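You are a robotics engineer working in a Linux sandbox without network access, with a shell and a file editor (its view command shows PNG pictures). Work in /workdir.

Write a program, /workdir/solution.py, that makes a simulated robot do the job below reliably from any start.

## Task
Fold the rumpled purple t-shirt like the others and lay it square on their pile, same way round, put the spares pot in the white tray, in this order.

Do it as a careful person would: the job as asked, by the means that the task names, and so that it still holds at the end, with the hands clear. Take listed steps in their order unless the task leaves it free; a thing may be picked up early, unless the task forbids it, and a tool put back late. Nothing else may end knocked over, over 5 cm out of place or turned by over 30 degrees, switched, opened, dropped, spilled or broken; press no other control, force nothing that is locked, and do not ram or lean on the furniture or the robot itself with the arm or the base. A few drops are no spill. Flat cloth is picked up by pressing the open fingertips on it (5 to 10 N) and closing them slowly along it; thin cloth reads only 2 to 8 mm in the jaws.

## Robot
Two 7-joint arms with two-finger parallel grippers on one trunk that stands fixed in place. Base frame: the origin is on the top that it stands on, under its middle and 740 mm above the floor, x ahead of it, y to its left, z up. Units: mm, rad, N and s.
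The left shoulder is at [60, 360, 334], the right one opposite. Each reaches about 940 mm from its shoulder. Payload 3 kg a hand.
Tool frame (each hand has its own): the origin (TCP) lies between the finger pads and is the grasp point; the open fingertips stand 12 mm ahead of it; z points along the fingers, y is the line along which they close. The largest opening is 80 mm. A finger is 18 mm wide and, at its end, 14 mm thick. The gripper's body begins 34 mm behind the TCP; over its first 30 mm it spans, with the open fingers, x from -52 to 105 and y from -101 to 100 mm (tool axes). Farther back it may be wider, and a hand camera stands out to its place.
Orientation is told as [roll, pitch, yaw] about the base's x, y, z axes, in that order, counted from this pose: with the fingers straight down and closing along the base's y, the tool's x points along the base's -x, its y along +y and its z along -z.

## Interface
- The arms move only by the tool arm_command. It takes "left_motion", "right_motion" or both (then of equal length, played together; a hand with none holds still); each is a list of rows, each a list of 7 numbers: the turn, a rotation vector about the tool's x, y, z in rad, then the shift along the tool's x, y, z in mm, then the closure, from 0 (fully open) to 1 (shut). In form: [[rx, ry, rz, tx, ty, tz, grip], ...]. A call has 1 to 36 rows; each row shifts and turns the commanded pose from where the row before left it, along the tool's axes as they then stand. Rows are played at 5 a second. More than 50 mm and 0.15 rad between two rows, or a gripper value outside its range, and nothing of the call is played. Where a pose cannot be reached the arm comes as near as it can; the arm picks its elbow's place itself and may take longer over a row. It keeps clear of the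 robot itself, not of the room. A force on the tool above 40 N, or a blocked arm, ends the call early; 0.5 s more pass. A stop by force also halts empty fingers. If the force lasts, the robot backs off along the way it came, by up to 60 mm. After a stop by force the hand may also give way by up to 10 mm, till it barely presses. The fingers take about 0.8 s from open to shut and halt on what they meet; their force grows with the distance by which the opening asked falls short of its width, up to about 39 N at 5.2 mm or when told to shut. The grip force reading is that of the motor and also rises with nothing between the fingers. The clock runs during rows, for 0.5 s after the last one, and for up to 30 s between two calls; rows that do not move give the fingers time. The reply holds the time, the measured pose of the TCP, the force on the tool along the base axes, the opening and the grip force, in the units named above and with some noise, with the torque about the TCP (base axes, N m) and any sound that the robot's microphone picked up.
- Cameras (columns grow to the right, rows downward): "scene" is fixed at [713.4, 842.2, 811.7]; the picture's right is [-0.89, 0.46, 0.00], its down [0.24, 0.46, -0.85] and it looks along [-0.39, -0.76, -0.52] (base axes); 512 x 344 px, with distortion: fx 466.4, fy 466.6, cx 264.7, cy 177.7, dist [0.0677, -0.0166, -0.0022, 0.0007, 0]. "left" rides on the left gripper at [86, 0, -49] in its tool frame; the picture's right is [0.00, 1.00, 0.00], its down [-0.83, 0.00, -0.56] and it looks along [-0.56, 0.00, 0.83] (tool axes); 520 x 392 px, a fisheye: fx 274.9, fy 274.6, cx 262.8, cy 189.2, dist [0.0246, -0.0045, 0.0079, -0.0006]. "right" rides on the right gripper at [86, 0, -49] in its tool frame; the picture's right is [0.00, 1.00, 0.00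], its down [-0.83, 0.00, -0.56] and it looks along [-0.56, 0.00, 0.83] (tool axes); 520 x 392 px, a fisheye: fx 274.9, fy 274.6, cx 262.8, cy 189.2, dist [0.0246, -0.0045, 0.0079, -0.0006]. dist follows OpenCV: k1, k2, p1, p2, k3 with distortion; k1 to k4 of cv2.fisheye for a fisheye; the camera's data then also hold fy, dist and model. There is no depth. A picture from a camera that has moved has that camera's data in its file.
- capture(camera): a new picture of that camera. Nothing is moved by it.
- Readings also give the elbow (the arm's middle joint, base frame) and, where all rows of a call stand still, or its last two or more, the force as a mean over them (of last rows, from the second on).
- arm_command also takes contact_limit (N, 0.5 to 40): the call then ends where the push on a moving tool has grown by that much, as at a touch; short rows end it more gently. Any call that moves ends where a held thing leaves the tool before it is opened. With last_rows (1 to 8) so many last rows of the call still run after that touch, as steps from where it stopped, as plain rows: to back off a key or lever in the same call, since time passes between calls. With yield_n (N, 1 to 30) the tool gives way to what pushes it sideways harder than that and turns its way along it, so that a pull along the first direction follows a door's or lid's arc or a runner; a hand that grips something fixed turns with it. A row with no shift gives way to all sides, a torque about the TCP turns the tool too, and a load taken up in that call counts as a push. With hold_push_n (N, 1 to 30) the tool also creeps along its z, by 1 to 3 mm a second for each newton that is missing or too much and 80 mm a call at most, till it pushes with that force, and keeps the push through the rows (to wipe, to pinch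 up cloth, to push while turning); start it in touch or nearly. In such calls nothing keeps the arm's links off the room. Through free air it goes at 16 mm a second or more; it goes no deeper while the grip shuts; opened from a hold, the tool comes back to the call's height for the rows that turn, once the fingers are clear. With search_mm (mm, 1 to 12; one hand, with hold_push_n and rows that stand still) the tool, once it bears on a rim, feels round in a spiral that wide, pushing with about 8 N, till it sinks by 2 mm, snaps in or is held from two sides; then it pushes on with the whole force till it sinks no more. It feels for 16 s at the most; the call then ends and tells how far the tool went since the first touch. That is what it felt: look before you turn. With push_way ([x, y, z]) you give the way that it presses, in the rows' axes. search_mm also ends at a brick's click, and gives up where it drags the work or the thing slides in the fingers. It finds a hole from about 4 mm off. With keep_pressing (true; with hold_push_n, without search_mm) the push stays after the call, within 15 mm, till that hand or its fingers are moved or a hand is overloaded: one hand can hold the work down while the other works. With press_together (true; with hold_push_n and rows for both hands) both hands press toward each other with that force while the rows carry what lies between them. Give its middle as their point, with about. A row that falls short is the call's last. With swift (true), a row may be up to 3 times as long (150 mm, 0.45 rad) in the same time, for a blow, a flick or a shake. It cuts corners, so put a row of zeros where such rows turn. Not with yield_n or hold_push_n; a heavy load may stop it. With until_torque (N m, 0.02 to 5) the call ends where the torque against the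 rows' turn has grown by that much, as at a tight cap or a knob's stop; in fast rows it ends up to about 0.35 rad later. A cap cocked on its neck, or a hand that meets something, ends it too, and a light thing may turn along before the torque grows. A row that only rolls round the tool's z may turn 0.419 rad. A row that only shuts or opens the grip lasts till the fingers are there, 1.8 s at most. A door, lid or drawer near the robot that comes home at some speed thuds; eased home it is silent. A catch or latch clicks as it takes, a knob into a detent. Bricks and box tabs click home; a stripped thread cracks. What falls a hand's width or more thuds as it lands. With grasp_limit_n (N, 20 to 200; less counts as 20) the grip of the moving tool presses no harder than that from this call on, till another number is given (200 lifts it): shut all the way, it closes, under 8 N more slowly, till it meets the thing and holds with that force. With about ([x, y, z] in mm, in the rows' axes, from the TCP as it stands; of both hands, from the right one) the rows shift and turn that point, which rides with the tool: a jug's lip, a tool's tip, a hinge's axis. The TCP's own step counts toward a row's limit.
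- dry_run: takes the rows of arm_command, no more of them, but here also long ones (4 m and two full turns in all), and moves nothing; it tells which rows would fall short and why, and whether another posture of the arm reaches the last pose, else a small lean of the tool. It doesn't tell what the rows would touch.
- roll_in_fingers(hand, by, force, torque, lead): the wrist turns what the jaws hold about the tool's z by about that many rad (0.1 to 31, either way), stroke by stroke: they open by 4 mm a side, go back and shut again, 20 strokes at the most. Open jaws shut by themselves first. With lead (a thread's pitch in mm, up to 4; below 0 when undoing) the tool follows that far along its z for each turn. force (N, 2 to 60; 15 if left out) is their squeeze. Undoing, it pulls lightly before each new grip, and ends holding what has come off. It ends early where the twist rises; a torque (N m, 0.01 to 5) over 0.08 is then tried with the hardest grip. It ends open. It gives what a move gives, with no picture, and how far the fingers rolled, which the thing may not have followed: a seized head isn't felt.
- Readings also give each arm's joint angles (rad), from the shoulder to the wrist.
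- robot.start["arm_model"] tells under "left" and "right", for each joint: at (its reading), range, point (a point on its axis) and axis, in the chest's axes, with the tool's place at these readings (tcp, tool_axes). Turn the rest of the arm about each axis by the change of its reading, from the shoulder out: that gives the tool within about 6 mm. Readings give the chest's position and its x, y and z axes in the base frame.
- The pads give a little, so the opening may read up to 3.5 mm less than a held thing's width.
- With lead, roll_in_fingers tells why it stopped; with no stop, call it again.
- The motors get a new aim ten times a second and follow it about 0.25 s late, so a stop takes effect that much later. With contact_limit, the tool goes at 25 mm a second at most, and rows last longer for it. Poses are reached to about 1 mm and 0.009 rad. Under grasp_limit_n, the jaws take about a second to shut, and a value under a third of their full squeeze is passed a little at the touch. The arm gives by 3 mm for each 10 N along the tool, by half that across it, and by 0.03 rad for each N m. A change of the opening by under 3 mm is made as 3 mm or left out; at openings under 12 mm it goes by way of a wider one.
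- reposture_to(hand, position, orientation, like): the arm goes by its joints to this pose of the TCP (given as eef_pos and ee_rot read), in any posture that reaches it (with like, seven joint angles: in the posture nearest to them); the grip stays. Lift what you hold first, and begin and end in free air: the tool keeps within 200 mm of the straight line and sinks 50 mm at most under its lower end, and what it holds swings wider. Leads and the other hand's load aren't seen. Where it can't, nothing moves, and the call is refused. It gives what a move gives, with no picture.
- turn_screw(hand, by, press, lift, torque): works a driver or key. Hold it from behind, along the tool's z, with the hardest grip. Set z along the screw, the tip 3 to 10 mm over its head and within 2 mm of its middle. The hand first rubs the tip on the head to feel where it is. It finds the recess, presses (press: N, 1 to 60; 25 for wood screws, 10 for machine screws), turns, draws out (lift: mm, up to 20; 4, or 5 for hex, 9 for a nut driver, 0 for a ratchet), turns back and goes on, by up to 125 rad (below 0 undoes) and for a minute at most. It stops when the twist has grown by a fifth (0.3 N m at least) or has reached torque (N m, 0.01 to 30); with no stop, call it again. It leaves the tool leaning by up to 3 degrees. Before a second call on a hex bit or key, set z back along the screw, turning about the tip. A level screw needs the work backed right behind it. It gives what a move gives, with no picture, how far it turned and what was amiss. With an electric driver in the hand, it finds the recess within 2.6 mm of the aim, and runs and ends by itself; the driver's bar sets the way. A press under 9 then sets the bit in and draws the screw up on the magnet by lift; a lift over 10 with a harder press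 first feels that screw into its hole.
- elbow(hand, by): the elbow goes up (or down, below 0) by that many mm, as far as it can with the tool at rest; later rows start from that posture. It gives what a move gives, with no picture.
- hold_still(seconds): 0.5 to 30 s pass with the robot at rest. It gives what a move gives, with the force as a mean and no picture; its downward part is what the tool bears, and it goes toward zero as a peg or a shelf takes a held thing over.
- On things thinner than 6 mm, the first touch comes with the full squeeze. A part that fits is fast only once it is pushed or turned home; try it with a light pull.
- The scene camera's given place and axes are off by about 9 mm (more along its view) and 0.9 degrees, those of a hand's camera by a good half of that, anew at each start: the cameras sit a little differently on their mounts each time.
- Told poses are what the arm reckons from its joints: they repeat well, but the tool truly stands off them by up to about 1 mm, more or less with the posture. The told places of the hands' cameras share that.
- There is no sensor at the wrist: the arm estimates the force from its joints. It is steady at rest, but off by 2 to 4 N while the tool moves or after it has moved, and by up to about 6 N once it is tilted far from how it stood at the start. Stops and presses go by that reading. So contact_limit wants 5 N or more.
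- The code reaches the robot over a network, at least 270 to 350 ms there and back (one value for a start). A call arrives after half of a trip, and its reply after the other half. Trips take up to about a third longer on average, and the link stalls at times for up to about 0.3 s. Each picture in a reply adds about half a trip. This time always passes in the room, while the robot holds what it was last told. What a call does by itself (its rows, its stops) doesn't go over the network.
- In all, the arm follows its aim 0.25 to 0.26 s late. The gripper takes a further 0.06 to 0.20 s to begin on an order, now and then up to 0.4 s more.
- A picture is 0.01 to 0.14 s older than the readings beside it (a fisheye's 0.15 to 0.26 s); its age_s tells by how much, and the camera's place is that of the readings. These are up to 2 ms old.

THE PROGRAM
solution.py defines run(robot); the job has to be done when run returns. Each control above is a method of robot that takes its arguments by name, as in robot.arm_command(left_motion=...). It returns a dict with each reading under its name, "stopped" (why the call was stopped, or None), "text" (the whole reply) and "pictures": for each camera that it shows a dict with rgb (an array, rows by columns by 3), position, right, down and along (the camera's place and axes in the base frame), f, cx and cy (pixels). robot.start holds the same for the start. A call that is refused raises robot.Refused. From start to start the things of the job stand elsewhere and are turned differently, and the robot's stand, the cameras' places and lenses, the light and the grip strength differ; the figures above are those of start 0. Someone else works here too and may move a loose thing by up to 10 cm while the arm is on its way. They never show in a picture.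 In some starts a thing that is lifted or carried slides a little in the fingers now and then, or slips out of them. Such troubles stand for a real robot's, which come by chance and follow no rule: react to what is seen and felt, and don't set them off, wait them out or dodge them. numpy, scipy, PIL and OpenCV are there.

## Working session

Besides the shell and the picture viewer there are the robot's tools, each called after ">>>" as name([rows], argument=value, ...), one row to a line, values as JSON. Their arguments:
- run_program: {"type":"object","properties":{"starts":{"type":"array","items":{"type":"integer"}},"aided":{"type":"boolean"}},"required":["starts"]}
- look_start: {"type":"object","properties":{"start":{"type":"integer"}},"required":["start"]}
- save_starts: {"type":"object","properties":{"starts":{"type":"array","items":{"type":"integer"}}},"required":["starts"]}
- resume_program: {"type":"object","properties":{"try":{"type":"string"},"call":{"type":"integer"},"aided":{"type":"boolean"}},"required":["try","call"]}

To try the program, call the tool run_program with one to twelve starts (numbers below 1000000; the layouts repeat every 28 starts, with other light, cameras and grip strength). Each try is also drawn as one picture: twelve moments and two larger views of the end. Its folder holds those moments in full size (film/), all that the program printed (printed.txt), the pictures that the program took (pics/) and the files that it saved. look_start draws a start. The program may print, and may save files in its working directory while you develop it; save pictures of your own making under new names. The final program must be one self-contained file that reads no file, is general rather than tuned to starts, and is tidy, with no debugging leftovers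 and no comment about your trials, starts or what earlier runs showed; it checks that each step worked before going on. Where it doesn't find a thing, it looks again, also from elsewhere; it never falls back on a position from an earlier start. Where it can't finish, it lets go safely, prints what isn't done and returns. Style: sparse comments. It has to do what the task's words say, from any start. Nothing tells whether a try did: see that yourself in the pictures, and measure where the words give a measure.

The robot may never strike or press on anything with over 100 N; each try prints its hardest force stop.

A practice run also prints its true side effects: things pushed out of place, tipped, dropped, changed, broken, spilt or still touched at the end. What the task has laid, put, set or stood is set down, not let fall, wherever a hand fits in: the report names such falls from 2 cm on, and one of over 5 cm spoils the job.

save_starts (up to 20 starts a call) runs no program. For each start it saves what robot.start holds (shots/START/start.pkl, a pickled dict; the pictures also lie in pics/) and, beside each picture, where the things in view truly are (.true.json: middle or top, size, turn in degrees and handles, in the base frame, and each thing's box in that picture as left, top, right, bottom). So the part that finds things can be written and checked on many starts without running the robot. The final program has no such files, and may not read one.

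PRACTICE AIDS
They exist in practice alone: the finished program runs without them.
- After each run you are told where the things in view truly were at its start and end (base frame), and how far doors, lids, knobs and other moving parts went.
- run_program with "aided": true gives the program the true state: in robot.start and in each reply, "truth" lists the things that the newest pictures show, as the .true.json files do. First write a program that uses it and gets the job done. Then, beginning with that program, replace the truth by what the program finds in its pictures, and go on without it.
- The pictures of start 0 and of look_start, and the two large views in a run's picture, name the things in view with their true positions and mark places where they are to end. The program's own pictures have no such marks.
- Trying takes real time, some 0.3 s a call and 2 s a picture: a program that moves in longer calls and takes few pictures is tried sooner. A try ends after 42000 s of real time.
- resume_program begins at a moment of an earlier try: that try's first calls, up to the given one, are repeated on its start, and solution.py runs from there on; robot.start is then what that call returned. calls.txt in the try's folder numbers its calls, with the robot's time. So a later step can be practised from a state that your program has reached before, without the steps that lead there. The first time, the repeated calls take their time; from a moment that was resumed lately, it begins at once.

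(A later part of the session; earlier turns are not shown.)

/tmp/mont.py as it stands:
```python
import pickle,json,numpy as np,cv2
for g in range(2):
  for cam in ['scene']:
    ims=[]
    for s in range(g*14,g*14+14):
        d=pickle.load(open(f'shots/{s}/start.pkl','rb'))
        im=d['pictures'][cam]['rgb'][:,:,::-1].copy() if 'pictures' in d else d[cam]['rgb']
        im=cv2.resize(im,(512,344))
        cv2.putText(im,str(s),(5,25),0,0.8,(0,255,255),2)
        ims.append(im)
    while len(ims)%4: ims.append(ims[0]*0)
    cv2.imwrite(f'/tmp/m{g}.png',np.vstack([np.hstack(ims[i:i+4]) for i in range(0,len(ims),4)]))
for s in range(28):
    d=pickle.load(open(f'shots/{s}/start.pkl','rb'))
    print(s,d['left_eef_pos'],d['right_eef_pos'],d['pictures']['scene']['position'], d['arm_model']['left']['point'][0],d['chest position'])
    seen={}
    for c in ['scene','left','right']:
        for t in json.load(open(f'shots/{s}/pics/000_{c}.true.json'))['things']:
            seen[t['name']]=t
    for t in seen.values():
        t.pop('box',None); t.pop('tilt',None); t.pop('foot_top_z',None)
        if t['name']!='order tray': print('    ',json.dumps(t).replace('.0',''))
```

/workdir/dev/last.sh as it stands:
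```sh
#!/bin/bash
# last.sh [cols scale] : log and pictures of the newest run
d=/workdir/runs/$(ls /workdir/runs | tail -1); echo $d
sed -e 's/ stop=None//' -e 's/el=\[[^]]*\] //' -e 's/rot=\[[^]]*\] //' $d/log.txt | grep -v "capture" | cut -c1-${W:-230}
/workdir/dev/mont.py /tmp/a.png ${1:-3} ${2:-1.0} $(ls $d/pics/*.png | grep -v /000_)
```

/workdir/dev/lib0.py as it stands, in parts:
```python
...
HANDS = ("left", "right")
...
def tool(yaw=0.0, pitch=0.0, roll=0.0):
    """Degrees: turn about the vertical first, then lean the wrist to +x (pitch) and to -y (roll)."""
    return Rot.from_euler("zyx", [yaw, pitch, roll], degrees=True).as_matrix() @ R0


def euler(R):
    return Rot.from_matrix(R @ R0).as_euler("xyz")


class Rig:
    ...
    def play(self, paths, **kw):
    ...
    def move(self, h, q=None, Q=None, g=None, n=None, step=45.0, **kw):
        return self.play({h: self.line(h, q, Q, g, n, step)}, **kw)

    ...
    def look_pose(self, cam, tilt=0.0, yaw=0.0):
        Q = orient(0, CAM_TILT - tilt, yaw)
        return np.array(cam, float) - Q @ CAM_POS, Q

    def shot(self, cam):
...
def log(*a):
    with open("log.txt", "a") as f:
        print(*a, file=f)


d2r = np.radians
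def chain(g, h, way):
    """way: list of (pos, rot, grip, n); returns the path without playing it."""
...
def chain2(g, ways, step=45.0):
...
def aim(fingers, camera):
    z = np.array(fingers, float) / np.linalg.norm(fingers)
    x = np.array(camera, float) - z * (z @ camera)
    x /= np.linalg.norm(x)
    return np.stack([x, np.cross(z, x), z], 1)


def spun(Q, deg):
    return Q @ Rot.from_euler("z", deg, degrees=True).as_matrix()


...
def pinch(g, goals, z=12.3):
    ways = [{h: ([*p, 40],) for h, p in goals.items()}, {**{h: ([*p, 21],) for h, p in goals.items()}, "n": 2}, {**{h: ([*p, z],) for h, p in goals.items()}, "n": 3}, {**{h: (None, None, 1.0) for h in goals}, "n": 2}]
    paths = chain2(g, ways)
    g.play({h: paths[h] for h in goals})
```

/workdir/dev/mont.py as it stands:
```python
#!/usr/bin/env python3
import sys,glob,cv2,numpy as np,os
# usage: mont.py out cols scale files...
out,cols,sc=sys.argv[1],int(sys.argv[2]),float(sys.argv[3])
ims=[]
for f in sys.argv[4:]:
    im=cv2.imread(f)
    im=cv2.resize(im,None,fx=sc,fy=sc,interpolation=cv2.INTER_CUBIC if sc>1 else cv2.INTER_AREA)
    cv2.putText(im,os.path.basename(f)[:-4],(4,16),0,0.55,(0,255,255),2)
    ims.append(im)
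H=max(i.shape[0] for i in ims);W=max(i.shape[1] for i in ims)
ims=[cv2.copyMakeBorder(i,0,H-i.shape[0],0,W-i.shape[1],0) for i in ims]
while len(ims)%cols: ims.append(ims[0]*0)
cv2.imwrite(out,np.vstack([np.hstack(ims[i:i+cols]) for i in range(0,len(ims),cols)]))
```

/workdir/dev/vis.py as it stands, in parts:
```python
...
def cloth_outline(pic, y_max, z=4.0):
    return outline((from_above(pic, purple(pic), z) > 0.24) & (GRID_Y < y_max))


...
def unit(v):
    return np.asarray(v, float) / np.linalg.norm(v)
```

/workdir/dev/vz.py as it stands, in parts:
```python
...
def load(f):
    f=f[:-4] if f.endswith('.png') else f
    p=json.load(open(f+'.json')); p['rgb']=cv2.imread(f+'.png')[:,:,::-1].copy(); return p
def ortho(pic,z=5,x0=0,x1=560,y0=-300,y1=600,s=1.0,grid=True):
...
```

```bash
cd /workdir; sed -i "s/-e 's\/rot=/-e 's\/el=\\\\[[^]]*\\\\] \/\/' -e 's\/rot=/" dev/last.sh; W=170 dev/last.sh 4 0.8
```

```text
/workdir/runs/015_start3
       [[425.0, -66.0, 12.0], [260.0, -38.0, 16.0], [388.0, 293.0, 13.0], [479.0, 241.0, -120.0]] neck [364.0, 363.0, 2.0] open 0.64 top 33.0
  left n=19 t=72.3 real=3.8 pos=[546.9, 328.4, -106.1] F=[1.9, -2.4, 1.3] w=80.2 q=[-0.3, 1.6, 0.1, 0.9, 0.7, 2.0, 0.4] off=2.0
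  right n=19 t=72.3 real=3.8 pos=[421.1, -51.3, 89.7] F=[-0.3, 0.2, 0.6] w=47.5 q=[0.4, 0.3, 0.3, 2.5, -0.2, 0.4, -0.7] off=1.5
  left n=6 t=75.7 real=11.0 pos=[479.0, 238.1, -106.2] F=[2.6, -0.7, -0.4] w=2.7 q=[-0.2, 1.4, 0.1, 1.4, 0.7, 1.7, 0.3] off=1.9
  right n=9 t=79.4 real=31.2 pos=[421.9, -50.5, 14.8] F=[-0.2, 0.0, 7.8] w=2.7 q=[0.4, 0.5, 0.2, 2.4, -0.4, 0.2, -0.6] off=3.3
u -87.51576570960273 L 94.0
  left n=34 t=87.0 real=71.0 pos=[327.1, 281.4, 57.0] F=[1.0, -1.4, -0.3] w=2.7 q=[-0.7, 0.1, 0.8, 2.9, 1.6, 0.5, -3.0] off=1.4
  right n=34 t=87.0 real=71.0 pos=[346.5, -38.0, 27.0] F=[-0.9, -0.1, 0.2] w=2.7 q=[1.3, 0.4, -0.5, 2.6, -1.0, -0.0, 0.2] off=2.6
  left n=22 t=92.7 real=20.4 pos=[404.1, 165.0, 341.1] F=[1.1, 0.6, -0.7] w=48.6 q=[-1.1, -0.7, 1.3, 2.1, 0.6, 1.9, -0.1] off=0.3
  right n=22 t=92.7 real=20.4 pos=[450.3, -250.6, 249.9] F=[0.3, -1.3, -0.9] w=47.9 q=[0.8, -0.3, -0.6, 2.5, -0.1, 1.0, -1.2] off=0.7
  right n=20 t=97.6 real=3.6 pos=[480.6, -130.8, 199.8] F=[0.1, -1.3, 0.4] w=47.9 q=[0.8, -0.0, -0.3, 2.5, 0.6, 0.6, 1.0] off=1.0
       [[327.0, -48.0, 16.0], [276.0, -45.0, 18.0], [392.0, 295.0, 10.0], [305.0, 281.0, 37.0]] neck [363.0, 363.0, 2.0] open 0.48 top 37.0
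hem u -403.04936905681546 yaw -7.973983450297686
  left n=8 t=100.6 real=1.8 pos=[308.4, -29.1, 78.8] F=[-0.7, -1.1, -0.1] w=48.6 q=[-0.8, -0.9, 1.9, 2.4, 1.2, 0.9, 0.1] off=1.7
  left n=8 t=108.8 real=55.6 pos=[309.5, -30.1, 14.2] F=[-0.4, 1.3, 10.0] w=4.6 q=[-1.0, -0.9, 2.2, 2.3, 1.3, 0.7, -0.0] off=2.5
  left n=7 t=111.8 real=22.5 pos=[335.2, 152.3, 139.8] F=[0.0, -0.8, -0.1] w=3.8 q=[-0.6, -0.4, 1.2, 2.8, 1.2, 0.9, -0.6] off=1.8
       [[339.0, 217.0, 53.0], [321.0, 158.0, 163.0], [392.0, 287.0, 10.0], [301.0, 274.0, 34.0]] neck [363.0, 356.0, 2.0] open 0.31 top 163.0
       [[341.0, 218.0, 53.0], [320.0, 158.0, 163.0], [392.0, 287.0, 10.0], [301.0, 274.0, 34.0]] neck [363.0, 356.0, 2.0] open 0.31 top 163.0
  left n=14 t=117.1 real=25.7 pos=[405.2, 229.5, 311.3] F=[1.3, -1.0, -0.2] w=63.8 q=[-1.0, -0.4, 1.2, 2.2, 0.4, 1.7, -0.1] off=1.4
       [[348.0, 243.0, 24.0], [324.0, 352.0, 16.0], [393.0, 290.0, 9.0], [295.0, 279.0, 10.0]] neck [364.0, 358.0, 2.0] open 0.26 top 63.0
fold u -218.0925009848328 vm -2.08663161092084 width 168.71466633600608
  left n=6 t=119.8 real=1.5 pos=[335.2, 161.5, 79.6] F=[-0.4, -0.3, -0.5] w=63.8 q=[-0.9, -0.5, 1.8, 2.8, 1.2, 0.5, -0.3] off=2.6
  left n=7 t=122.1 real=16.3 pos=[335.2, 161.2, 17.4] F=[-1.0, -1.9, 12.4] w=63.8 q=[-1.2, -0.7, 2.2, 2.7, 1.5, 0.5, -0.5] off=4.3
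  left n=2 t=124.5 real=34.6 pos=[334.9, 162.0, 16.7] F=[0.2, 1.1, 12.1] w=7.2 q=[-1.2, -0.7, 2.2, 2.7, 1.5, 0.5, -0.6] off=3.6
  left n=9 t=127.9 real=43.5 pos=[387.4, 259.7, 309.6] F=[-0.1, -0.5, -1.7] w=6.8 q=[-0.8, -0.7, 0.9, 2.5, 0.5, 1.5, -0.3] off=1.1
       [[379.0, 291.0, 224.0], [336.0, 288.0, 132.0], [408.0, 277.0, 169.0], [322.0, 269.0, 191.0]] neck [361.0, 274.0, 106.0] open 0.1 top 329.0
       [[379.0, 290.0, 223.0], [335.0, 285.0, 132.0], [408.0, 274.0, 169.0], [322.0, 267.0, 191.0]] neck [360.0, 271.0, 106.0] open 0.1 top 329.0
  left n=16 t=133.1 real=45.9 pos=[251.2, 484.3, 298.9] F=[1.8, 0.0, 0.0] w=6.1 q=[-0.8, -0.4, 0.5, 2.6, -0.2, 1.7, -2.0] off=1.8
       [[241.0, 474.0, 207.0], [220.0, 484.0, 107.0], [231.0, 431.0, 167.0], [221.0, 509.0, 155.0]] neck [224.0, 467.0, 98.0] open 0.1 top 309.0
       [[249.0, 473.0, 208.0], [241.0, 483.0, 106.0], [244.0, 430.0, 167.0], [237.0, 509.0, 153.0]] neck [244.0, 464.0, 98.0] open 0.09 top 309.0
  left n=8 t=136.5 real=29.3 pos=[379.8, 484.1, 67.2] F=[0.5, -0.2, 0.6] w=6.5 q=[-0.8, 0.5, 0.5, 2.3, -0.4, 1.3, -1.5] off=2.2
       [[277.0, 462.0, 65.0], [242.0, 491.0, 45.0], [256.0, 428.0, 65.0], [247.0, 515.0, 70.0]] neck [211.0, 451.0, 44.0] open 0.2 top 103.0
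  left n=17 t=141.9 real=20.8 pos=[394.5, 484.4, 310.8] F=[0.4, 1.1, -0.1] w=36.5 q=[-0.8, -0.2, 0.5, 2.3, -0.1, 1.6, -0.3] off=1.0
       [[275.0, 461.0, 64.0], [243.0, 491.0, 43.0], [256.0, 426.0, 60.0], [242.0, 514.0, 66.0]] neck [211.0, 451.0, 43.0] open 0.22 top 97.0
       [[275.0, 461.0, 64.0], [243.0, 491.0, 43.0], [256.0, 426.0, 60.0], [242.0, 514.0, 66.0]] neck [211.0, 451.0, 43.0] open 0.22 top 97.0
```

View /tmp/a.png

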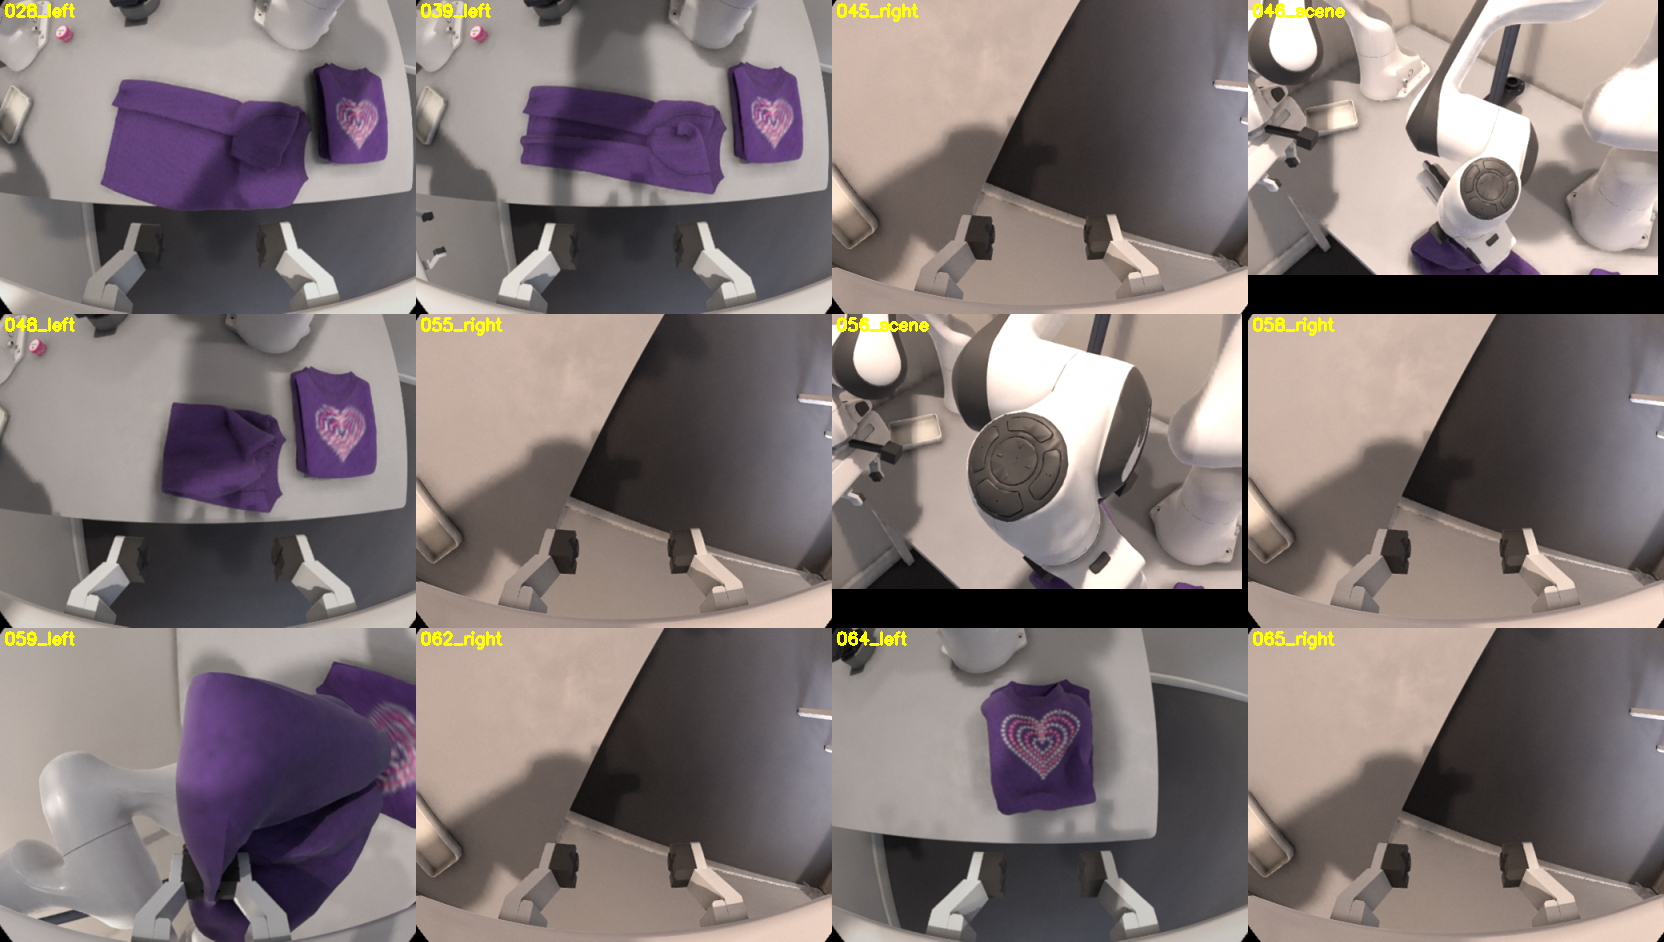

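```bash
cd /workdir; python3 - <<'EOF'
import sys; sys.path.insert(0,'dev')
from vz import *
d='runs/015_start3/pics/'
a=ortho(load(d+'039_left'),8,180,500,-80,400,1.5)
b=ortho(load(d+'048_left'),12,180,500,100,400,1.5)
c=ortho(load(d+'064_left'),60,120,440,340,640,1.5)
cv2.imwrite('/tmp/a.png',np.hstack([a,b,c]))
EOF
ls runs/015_start3/film
```

```text
00_62s.png
01_67s.png
02_76s.png
03_87s.png
04_93s.png
05_98s.png
06_113s.png
07_120s.png
08_128s.png
09_129s.png
10_137s.png
11_143s.png
```

View /tmp/a.png

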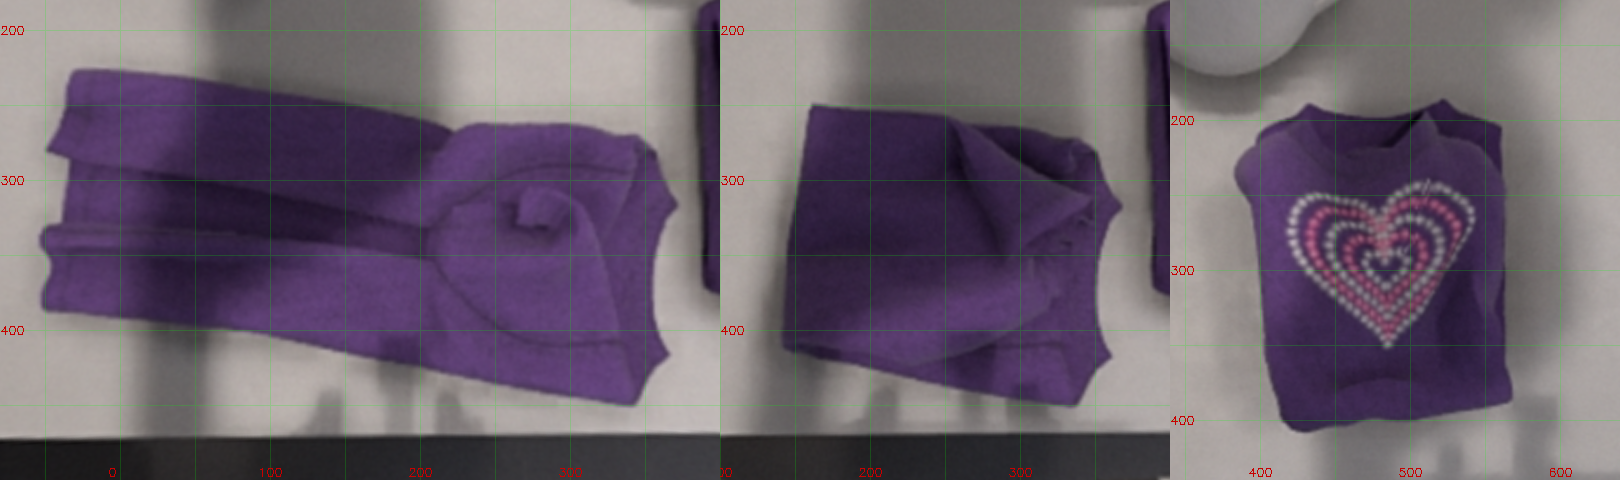

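View /workdir/runs/015_start3/film.png

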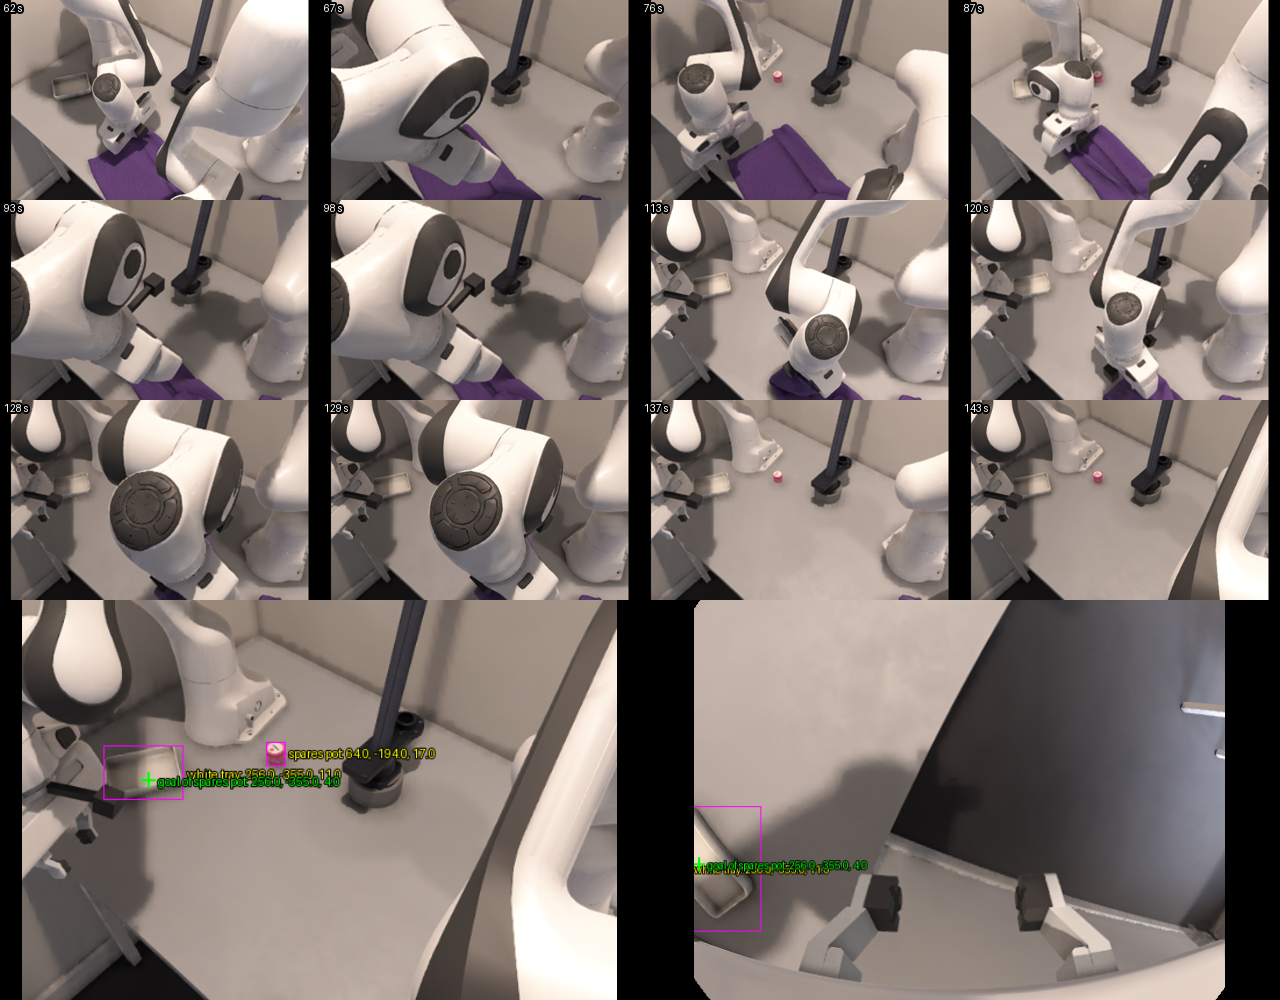

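```bash
cd /workdir/dev; cat >> lib0.py <<'EOF'


def settle(g, h, p, Q):
    s = 1 if h == "left" else -1
    w = np.asarray(p) - 210 * Q[:, 2]
    q1 = -s * np.arctan2(w[1] - 360 * s, w[0] - 60)
    yaw = np.arctan2(-Q[0, 1], Q[1, 1])
    if s * yaw > 1.8:
        yaw -= s * 2 * np.pi
    t = time.time()
    g.last = r = g.robot.reposture_to(hand=h, position=[float(v) for v in p], orientation=[float(v) for v in euler(Q)], like=[float(q1), 0.0, 0.0, 2.1, 0.0, 1.3, float(q1 + s * yaw)])
    g.cmd[h] = np.array(p, float), Q
    log(f"  settle {h} t={r['clock']} real={time.time()-t:.1f} pos={r[h+'_eef_pos']} q={np.round(r[h+'_joint angles'],1).tolist()}")
EOF
cat > e12.py <<'EOF'


def far_flap(g):
    T = g.truth
    tip, hem, neck = (np.array(v) for v in (T["own_corners"][3], T["own_corners"][0], T["neck"]))
    d = (neck - hem)[:2]
    a = np.arctan2(d[1], d[0]) - np.arctan2(140, 411)
    U = np.array([np.cos(a), np.sin(a)]); V = np.array([U[1], -U[0]])
    at = lambda u, v: neck[:2] + u * U + v * V
    f = unit([-0.6, -0.8, 0])
    Q = aim(f, [0, 0, 1])
    P = tip + [0, 0, 14]
    hp = hem[:2] + 14 * U - 8 * V
    g.play(chain2(g, [{"left": ([600, 330, 200], tool(40, 20), 0.0), "right": ([*hp, 90], tool(90))}, {"left": ([600, 380, 0], aim([-.5, -.7, -.4], [0, 0, 1]))}, {"left": (P - 110 * f, Q)}]))
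    g.play({"left": chain(g, "left", [(P + 3 * f, None, None, 5), (None, None, 1.0, 1)])})
    pinch(g, {"right": hp})
    L = -P[2] - 12
    u = (np.array([475 - P[2], P[1]]) - neck[:2]) @ U - 8
    arc = lambda deg, dy: [474 + L * np.sin(d2r(deg)), P[1] + dy, -L * np.cos(d2r(deg))]
    e = at(u, -8); r = at(-397, 72); fl = at(u, 98); fr = at(-397, 100)
    ways = [{"left": (arc(40, 0), spun(Q, 25))},
            {"left": (arc(85, 0), spun(aim([-.5, -.85, -.1], [0, 0, 1]), 65))},
            {"left": (arc(130, 3), spun(aim([-.3, -.9, -.3], [0, 0, 1]), 110)), "right": ([*(hp - 3 * V), 24],)},
            {"left": (np.array(arc(170, 12)) + [0, 0, 10], tool(-90, 25, -50)), "right": ([*(hp - 15 * V), 34],)},
            {"left": ([*fl, 120], tool(-90, 10, -35)), "right": ([*fr, 40],)},
            {"left": ([*(fl + e) / 2, 102], tool(-90, 0, -25)), "right": ([*(fr + r) / 2, 37], tool(90, -5))},
            {"left": ([*e, 55], tool(-90, 0, -20)), "right": ([*r, 28], tool(90, -10))}]
    g.play(chain2(g, ways, step=35))
    g.play(chain2(g, [{"left": (None, None, 0.1), "right": (None, None, 0.4), "n": 1}, {h: (g.cmd[h][0] + [-5, 0, 70],) for h in HANDS},
                      {"left": ([420, 260, 200], tool(-80, 20), 0.4), "right": ([400, -180, 200], tool(40, 10), 0.4)}]))
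    settle(g, "left", *g.look_pose([360, 165, 430]))


def leaning(V, lean, tip=0.0):
    V3 = np.array([*V, 0.0])
    return Rot.from_rotvec(np.cross([0, 0, 1], V3) * d2r(lean)).as_matrix() @ aim([0, 0, -1], V3)


def half(g):
    o = cloth_outline(g.shot("left"), 385, 8)
    neck = np.array(g.truth["neck"][:2])
    low = o[o[:, 1] < o[:, 1].min() + 60]
    U = unit(neck - (low.max(0) + low.min(0)) / 2); V = np.array([U[1], -U[0]])
    at = lambda u, v=0: neck + u * U + v * V
    uv = np.stack([(o - neck) @ U, (o - neck) @ V], 1)
    uh = uv[np.abs(uv[:, 1]) < 10, 0].min()
    end = uv[(uv[:, 0] < uh + 50), 1]
    vs = {"right": end.min() + 22, "left": end.max() - 22}
    log("hem u", uh, "v", vs)
    Qs = {"right": leaning(-V, 8), "left": leaning(V, 25)}
    g.move("left", [480, 100, 200], tool(-90, 20))
    g.play(chain2(g, [{"left": ([*at(uh + 6, vs["left"] + 60), 120], Qs["left"])}, {h: ([*at(uh + 6, vs[h]), 70], Qs[h]) for h in HANDS}]))
    pinch(g, {h: at(uh + 6, vs[h]) for h in HANDS}, 13.5)
    def both(u, z):
        return {h: ([*at(u, vs[h]), z],) for h in HANDS}
    g.play(chain2(g, [both(uh + 25, 55), both(uh + 90, 110), both(uh + 190, 135)]))
    g.shot("left"); g.shot("scene")
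    g.play(chain2(g, [both(-110, 105), both(-50, 48), {h: (None, None, 0.3) for h in HANDS} | {"n": 1}, both(-45, 120), {"right": ([330, 0, 200],), "left": ([480, 320, 200],)}, {"right": ([420, -200, 250], tool(60, 10)), "left": (None, tool(-100, 20))}]))
    settle(g, "left", *g.look_pose([360, 230, 400]))
    o = cloth_outline(g.shot("left"), 385, 12)
    return neck, U, V, o


def main(robot):
    g = Rig(robot)
    g.grip = {h: 0.4 for h in HANDS}
    g.shot("left")
    far_flap(g)
    neck, U, V, o = half(g)
    yaw = np.degrees(np.arctan2(-U[0], U[1]))
    uv = np.stack([(o - neck) @ U, (o - neck) @ V], 1)
    uf = uv[np.abs(uv[:, 1]) < 40, 0].min()
    near = uv[uv[:, 0] < uf + 50]
    vm = (near[:, 1].min() + near[:, 1].max()) / 2
    log("fold u", uf, "vm", vm, "width", np.ptp(near[:, 1]))
    p = neck + (uf + 14) * U + vm * V
    g.play(chain2(g, [{"left": ([*p, 80], tool(yaw), 0.2), "right": ([560, -120, 250], aim([-.3, .95, 0.1], [0, 0, -1]))}]))
    g.play({"left": chain(g, "left", [([*p, 45],), ([*p, 14], None, None, 6), (None, None, 1.0, 2)])})
    g.play({"left": chain(g, "left", [([*(p + 15 * U), 70],), ([*(p + 70 * U), 180], tool(yaw, 10)), ([*(p + 100 * U + [40, 0]), 310], tool(yaw, 20))])})
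    g.shot("right")
    g.play({"left": chain(g, "left", [([400, 485, 320], tool(-90, 35)), ([250, 490, 300], tool(-90, 55)), ([175, 490, 275], tool(-90, 65))])})
    g.shot("right")
    g.play({"left": chain(g, "left", [([175, 490, 250],), ([215, 487, 225], tool(-90, 60)), ([290, 485, 160], tool(-90, 55)), ([345, 485, 105], tool(-90, 50)), ([372, 485, 68], tool(-90, 50))])})
    g.shot("right")
    g.play({"left": chain(g, "left", [(None, None, 0.55, 1), ([420, 485, 110],), ([440, 485, 200], tool(-70, 35)), g.look_pose([350, 485, 400])])})
    g.shot("left"); g.shot("right")
EOF
cat lib0.py cam.py vis.py e12.py > ../solution.py
```

```text
(no output)
```

>>> resume_program(try="013_start3", call=18, aided=true)

```text
start 3: the program ran to its end; ended at 132 s after 18 calls; force stops 0; side effects: none; picture: runs/016_start3/film.png
truly, at the start (base frame, mm): purple t-shirt middle [279.0, 13.0, 22.0], its own corners (two of the hem, then the upper outer ends) [[334.0, 13.0, 3.0], [273.0, 9.0, 2.0], [275.0, 83.0, 1.0], [270.0, -110.0, 2.0]], the middle of its top edge [222.0, 0.0, 2.0], 22% lying open; spares pot middle [64.0, -194.0, 17.0], turned -101.0 degrees; order tray top [256.0, -355.0, 4.0], turned 148.0 degrees; white tray middle [256.0, -355.0, 11.0], turned 148.0 degrees
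truly, at the end (base frame, mm): purple t-shirt middle [348.0, 260.0, 13.0], its own corners (two of the hem, then the upper outer ends) [[384.0, 365.0, 6.0], [333.0, 358.0, 24.0], [393.0, 302.0, 5.0], [314.0, 291.0, 14.0]], the middle of its top edge [360.0, 366.0, 2.0], 26% lying open; spares pot middle [64.0, -194.0, 17.0], turned -101.0 degrees; order tray top [256.0, -355.0, 4.0], turned 148.0 degrees; white tray middle [256.0, -355.0, 11.0], turned 148.0 degrees; folded purple t-shirt middle [275.0, 485.0, 31.0], turned 91.0 degrees; folded purple t-shirt middle [265.0, 481.0, 10.0], turned 89.0 degrees
```

```bash
cd /workdir; W=170 dev/last.sh 4 0.8 | tail -n +8
```

```text
  right n=34 t=87.0 real=86.0 pos=[363.3, -41.0, 27.2] F=[0.1, -0.9, 0.1] w=2.7 q=[0.9, 0.4, -0.2, 2.6, -0.7, 0.1, -0.1] off=2.6
  left n=11 t=90.7 real=31.0 pos=[420.4, 259.7, 199.5] F=[0.3, -1.1, -1.1] w=47.9 q=[-0.9, -0.3, 1.1, 2.5, 0.4, 1.1, -1.4] off=0.7
  right n=11 t=90.7 real=31.0 pos=[400.1, -180.2, 200.0] F=[0.2, -1.1, 0.3] w=48.3 q=[0.6, -0.2, -0.1, 2.6, 0.1, 0.8, -0.3] off=0.2
  settle left t=94.3 real=2.8 pos=[403.6, 165.2, 341.1] q=[0.7, -0.1, -0.3, 2.2, 0.2, 1.7, 0.4]
       [[347.0, -50.0, 22.0], [275.0, -45.0, 18.0], [392.0, 295.0, 10.0], [316.0, 279.0, 32.0]] neck [363.0, 363.0, 2.0] open 0.5 top 37.0
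hem u -403.96884140052623 v {'right': np.float64(-66.3229138971114), 'left': np.float64(59.463115952913185)}
  left n=13 t=98.5 real=3.0 pos=[479.9, 100.2, 199.1] F=[0.7, 1.1, -0.7] w=47.9 q=[0.7, 0.2, -0.2, 2.2, 0.2, 1.1, -1.2] off=0.9
  left n=21 t=104.9 real=4.8 pos=[370.5, -39.1, 70.3] F=[1.1, 0.0, -0.1] w=47.9 q=[-0.0, 0.7, 0.9, 2.1, -0.3, 0.9, -2.2] off=0.4
  right n=21 t=104.9 real=4.8 pos=[247.3, -22.9, 68.4] F=[0.1, -1.5, -1.4] w=48.3 q=[1.0, 0.2, -0.0, 2.7, -0.7, 0.2, 1.8] off=2.3
  left n=8 t=112.7 real=76.7 pos=[372.6, -39.9, 18.1] F=[-0.6, 2.5, 15.1] w=7.2 q=[0.0, 0.8, 0.8, 2.1, -0.4, 0.8, -2.2] off=5.1
   TEXT []
  right n=8 t=112.7 real=76.7 pos=[248.4, -20.3, 16.7] F=[0.5, -0.3, 13.0] w=7.2 q=[1.3, 0.4, -0.3, 2.7, -0.7, 0.0, 1.8] off=5.0
  left n=7 t=115.7 real=31.5 pos=[394.1, 143.5, 129.2] F=[-0.1, -0.1, -1.0] w=3.4 q=[-0.6, 0.3, 1.1, 2.4, -0.2, 1.0, -2.6] off=5.8
   TEXT []
  right n=7 t=115.7 real=31.5 pos=[272.8, 158.7, 133.1] F=[0.4, -0.4, -1.1] w=6.5 q=[1.2, 0.3, -0.0, 2.2, -0.2, 0.6, 1.5] off=3.9
       [[372.0, 129.0, 129.0], [294.0, 137.0, 134.0], [389.0, 283.0, 10.0], [314.0, 264.0, 30.0]] neck [358.0, 351.0, 2.0] open 0.32 top 148.0
       [[372.0, 129.0, 129.0], [294.0, 137.0, 134.0], [389.0, 283.0, 10.0], [314.0, 264.0, 30.0]] neck [358.0, 351.0, 2.0] open 0.32 top 148.0
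  left n=28 t=125.7 real=59.0 pos=[480.7, 320.5, 199.7] F=[0.3, 0.1, -0.4] w=55.5 q=[0.0, 0.0, 0.0, 2.4, 0.0, 1.1, -1.7] off=0.9
  right n=28 t=125.7 real=59.0 pos=[420.7, -200.0, 249.4] F=[0.5, -0.8, 0.1] w=56.6 q=[1.0, -0.3, -0.6, 2.6, -0.2, 1.0, -0.5] off=0.9
  settle left t=129.4 real=2.9 pos=[404.2, 230.2, 310.9] q=[0.5, -0.2, -0.2, 2.3, 0.1, 1.6, 0.3]
       [[384.0, 365.0, 6.0], [333.0, 358.0, 24.0], [393.0, 302.0, 5.0], [314.0, 291.0, 14.0]] neck [360.0, 366.0, 2.0] open 0.26 top 51.0
fold u -206.73346275287713 vm 7.7669468672279365 width 180.43058768162888
  left n=15 t=131.9 real=1.5 pos=[389.5, 215.5, 255.0] F=[0.9, -0.6, -2.2] w=58.5 q=[0.6, -0.2, -0.2, 2.5, 0.1, 1.3, 0.3] off=185.8 stop=stopped in row 5 (right hand): th
   TEXT ['the right forearm leant on something, up to 16 N', 'stops so far: 1', 'stopped in row 5 (right hand): the arm was blocked; the commanded pose is now the measure
Traceback (most recent call last):
  File "solution.py", line 143, in run
    main(robot)
    ~~~~^^^^^^^
  File "solution.py", line 332, in main
    g.play(chain2(g, [{"left": ([*p, 80], tool(yaw), 0.2), "right": ([560, -120, 250], aim([-.3, .95, 0.1], [0, 0, -1]))}]))
    ~~~~~~^^^^^^^^^^^^^^^^^^^^^^^^^^^^^^^^^^^^^^^^^^^^^^^^^^^^^^^^^^^^^^^^^^^^^^^^^^^^^^^^^^^^^^^^^^^^^^^^^^^^^^^^^^^^^^^^^^
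  File "solution.py", line 71, in play
    raise RuntimeError("stopped")
RuntimeError: stopped
```

View /tmp/a.png

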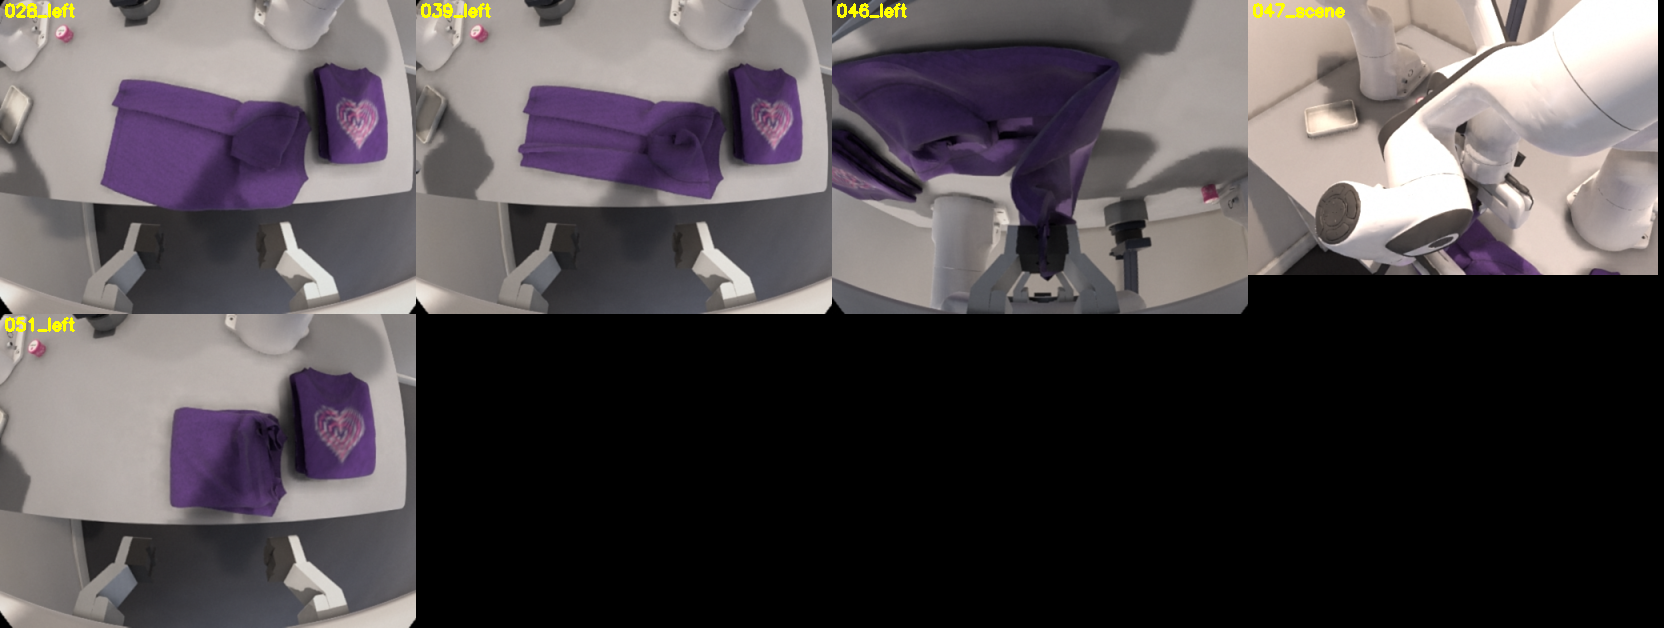

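```bash
cd /workdir; python3 - <<'EOF'
import sys; sys.path.insert(0,'dev')
from vz import *
d='runs/016_start3/pics/'
a=ortho(load(d+'039_left'),8,180,500,-80,400,1.8)
b=ortho(load(d+'051_left'),12,180,500,100,420,1.8)
im=np.hstack([a,b]).astype(float)
cv2.imwrite('/tmp/a.png',np.clip(im*1.5,0,255).astype(np.uint8))
EOF
cat runs/016_start3/calls.txt | tail -18 | tr '\n' ';'
```

```text
19 67.3 s capture;20 72.3 s arm_command;21 75.7 s arm_command;22 79.4 s arm_command;23 87.0 s arm_command;24 90.7 s arm_command;25 94.3 s reposture_to;26 94.7 s capture;27 98.5 s arm_command;28 104.9 s arm_command;29 112.7 s arm_command;30 115.7 s arm_command;31 116.1 s capture;32 116.6 s capture;33 125.7 s arm_command;34 129.4 s reposture_to;35 129.8 s capture;36 131.9 s arm_command;
```

View /tmp/a.png

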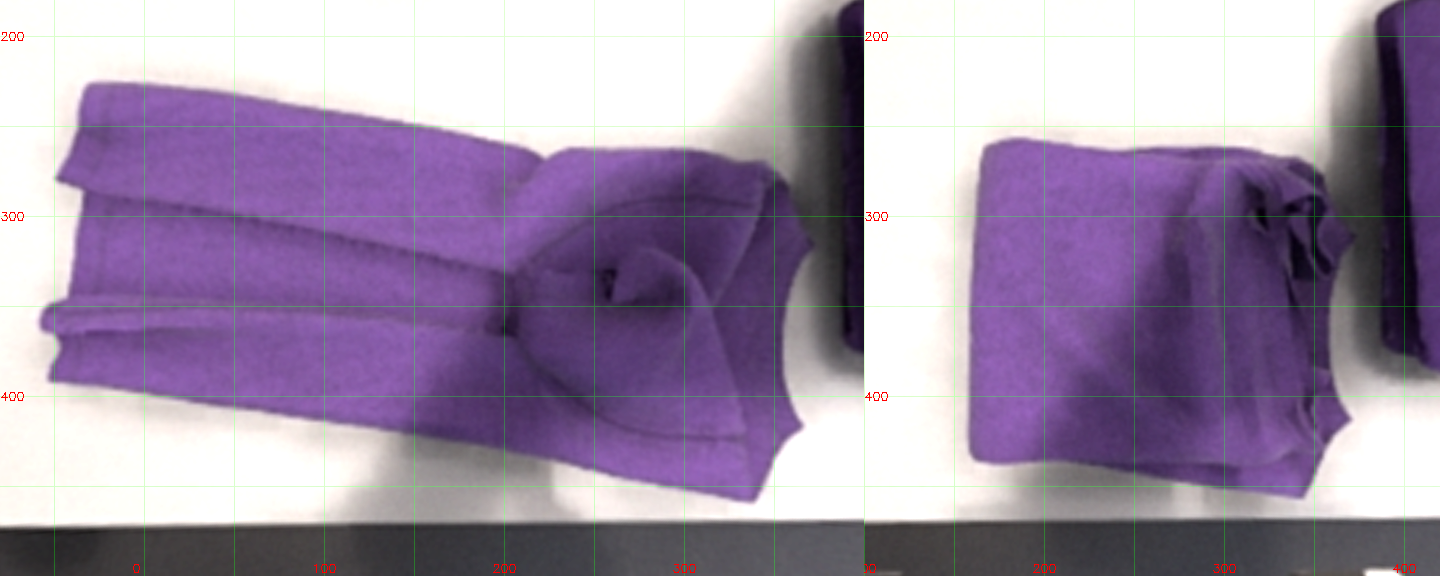

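```bash
cd /workdir/dev; python3 - <<'EOF'
s=open('e12.py').read()
s=s.replace('''            {"left": ([*fl, 120], tool(-90, 10, -35)), "right": ([*fr, 40],)},
            {"left": ([*(fl + e) / 2, 102], tool(-90, 0, -25)), "right": ([*(fr + r) / 2, 37], tool(90, -5))},
            {"left": ([*e, 55], tool(-90, 0, -20)), "right": ([*r, 28], tool(90, -10))}]''','''            {"left": ([*fl, 120], tool(-120, 15, -40)), "right": ([*fr, 40],)},
            {"left": ([*(fl + e) / 2, 102], tool(-155, 15, -30)), "right": ([*(fr + r) / 2, 37], tool(90, -5))},
            {"left": ([*e, 52], tool(-180, 10, -20)), "right": ([*r, 28], tool(90, -10))}]''')
s=s.replace('''{"left": (None, None, 0.1), "right": (None, None, 0.4), "n": 1}, {h: (g.cmd[h][0] + [-5, 0, 70],) for h in HANDS},
                      {"left": ([420, 260, 200], tool(-80, 20), 0.4)''','''{"left": (None, None, 0.4), "right": (None, None, 0.4), "n": 1}, {h: (g.cmd[h][0] + [-15, 0, 70],) for h in HANDS},
                      {"left": ([420, 260, 200], tool(-160, 20), 0.4)''')
s=s.replace('''    pinch(g, {h: at(uh + 6, vs[h]) for h in HANDS}, 13.5)''','''    pinch(g, {h: at(uh - 2, vs[h]) for h in HANDS}, 14.5)''')
s=s.replace('''{h: ([*at(uh + 6, vs[h]), 70], Qs[h]) for h in HANDS}''','''{h: ([*at(uh - 2, vs[h]), 70], Qs[h], 0.55) for h in HANDS}''')
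s=s.replace('''    g.shot("left"); g.shot("scene")
    g.play(chain2(g, [both(-110, 105), both(-50, 48), {h: (None, None, 0.3) for h in HANDS} | {"n": 1}, both(-45, 120), {"right": ([330, 0, 200],), "left": ([480, 320, 200],)}, {"right": ([420, -200, 250], tool(60, 10)), "left": (None, tool(-100, 20))}]))
''','''    g.shot("left"); g.shot("right")
    g.play(chain2(g, [both(-120, 100), both(-62, 48), {h: (None, None, 0.3) for h in HANDS} | {"n": 1}, both(-45, 120), {"right": ([330, 50, 220],), "left": ([480, 320, 200],)}, {"right": ([450, -50, 220], tool(20, 10)), "left": (None, tool(-140, 20))}]))
    settle(g, "right", [560, 20, 170], side(35, 56))
''')
s=s.replace('''g.play(chain2(g, [{"left": ([*p, 80], tool(yaw), 0.2), "right": ([560, -120, 250], aim([-.3, .95, 0.1], [0, 0, -1]))}]))''','''g.move("left", [*p, 80], tool(yaw), 0.2)''')
open('e12.py','w').write(s)
EOF
cat >> lib0.py <<'EOF'


def side(az, lean):
    return Rot.from_euler("z", az, degrees=True).as_matrix() @ tool(90, 0, lean)
EOF
cat lib0.py cam.py vis.py e12.py > ../solution.py
```

```text
(no output)
```

>>> resume_program(try="013_start3", call=18, aided=true)

```text
start 3: the program ran to its end; ended at 109 s after 11 calls; force stops 0; side effects: none; picture: runs/017_start3/film.png
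truly, at the start (base frame, mm): purple t-shirt middle [279.0, 13.0, 22.0], its own corners (two of the hem, then the upper outer ends) [[334.0, 13.0, 3.0], [273.0, 9.0, 2.0], [275.0, 83.0, 1.0], [270.0, -110.0, 2.0]], the middle of its top edge [222.0, 0.0, 2.0], 22% lying open; spares pot middle [64.0, -194.0, 17.0], turned -101.0 degrees; order tray top [256.0, -355.0, 4.0], turned 148.0 degrees; white tray middle [256.0, -355.0, 11.0], turned 148.0 degrees
truly, at the end (base frame, mm): purple t-shirt middle [340.0, 176.0, 9.0], its own corners (two of the hem, then the upper outer ends) [[352.0, -48.0, 22.0], [274.0, -45.0, 18.0], [392.0, 295.0, 9.0], [331.0, 286.0, 28.0]], the middle of its top edge [364.0, 363.0, 2.0], 52% lying open; spares pot middle [64.0, -194.0, 17.0], turned -101.0 degrees; order tray top [256.0, -355.0, 4.0], turned 148.0 degrees; white tray middle [256.0, -355.0, 11.0], turned 148.0 degrees
```

```bash
cd /workdir; W=170 dev/last.sh 4 0.8 | tail -n +12 | cut -c1-150
```

```text
  right n=11 t=93.0 real=16.6 pos=[400.7, -180.4, 199.7] F=[0.7, -1.1, -0.4] w=48.3 q=[0.6, -0.2, -0.1, 2.6, 0.1, 0.8, -0.3] off=0.9
  settle left t=98.8 real=4.3 pos=[404.1, 165.0, 341.2] q=[0.7, -0.1, -0.3, 2.2, 0.2, 1.6, 0.4]
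       [[352.0, -48.0, 22.0], [274.0, -45.0, 18.0], [392.0, 295.0, 9.0], [331.0, 286.0, 28.0]] neck [364.0, 363.0, 2.0] open 0.52 top 47.0
hem u -404.6083466698953 v {'right': np.float64(-69.16788463748361), 'left': np.float64(61.965225706757565)}
  left n=13 t=102.9 real=2.5 pos=[480.8, 100.0, 200.1] F=[-1.1, 0.1, 0.6] w=47.9 q=[0.7, 0.2, -0.2, 2.2, 0.2, 1.1, -1.2] off=0.8
  left n=20 t=108.7 real=3.8 pos=[400.4, -47.8, 91.7] F=[0.2, -0.2, 0.1] w=42.6 q=[-0.0, 0.7, 0.8, 2.0, -0.3, 1.0, -2.3] off=34.0
   TEXT ['right hand out of reach, approached as far as the arm can: row 17 (row 17: the arm would meet the other arm; short by 13.0 mm and 0.052 rad)
ine 329, in main
    neck, U, V, o = half(g)
                    ~~~~^^^
  File "solution.py", line 311, in half
    g.play(chain2(g, [{"left": ([*at(uh + 6, vs["left"] + 60), 120], Qs["left"])}, {h: ([*at(uh - 2, vs[h]), 70], Qs[h], 0.55) for h in HANDS}]))
    ~~~~~~^^^^^^^^^^^^^^^^^^^^^^^^^^^^^^^^^^^^^^^^^^^^^^^^^^^^^^^^^^^^^^^^^^^^^^^^^^^^^^^^^^^^^^^^^^^^^^^^^^^^^^^^^^^^^^^^^^^^^^^^^^^^^^^^^^^^^^^
  File "solution.py", line 71, in play
    raise RuntimeError("stopped")
RuntimeError: stopped
```

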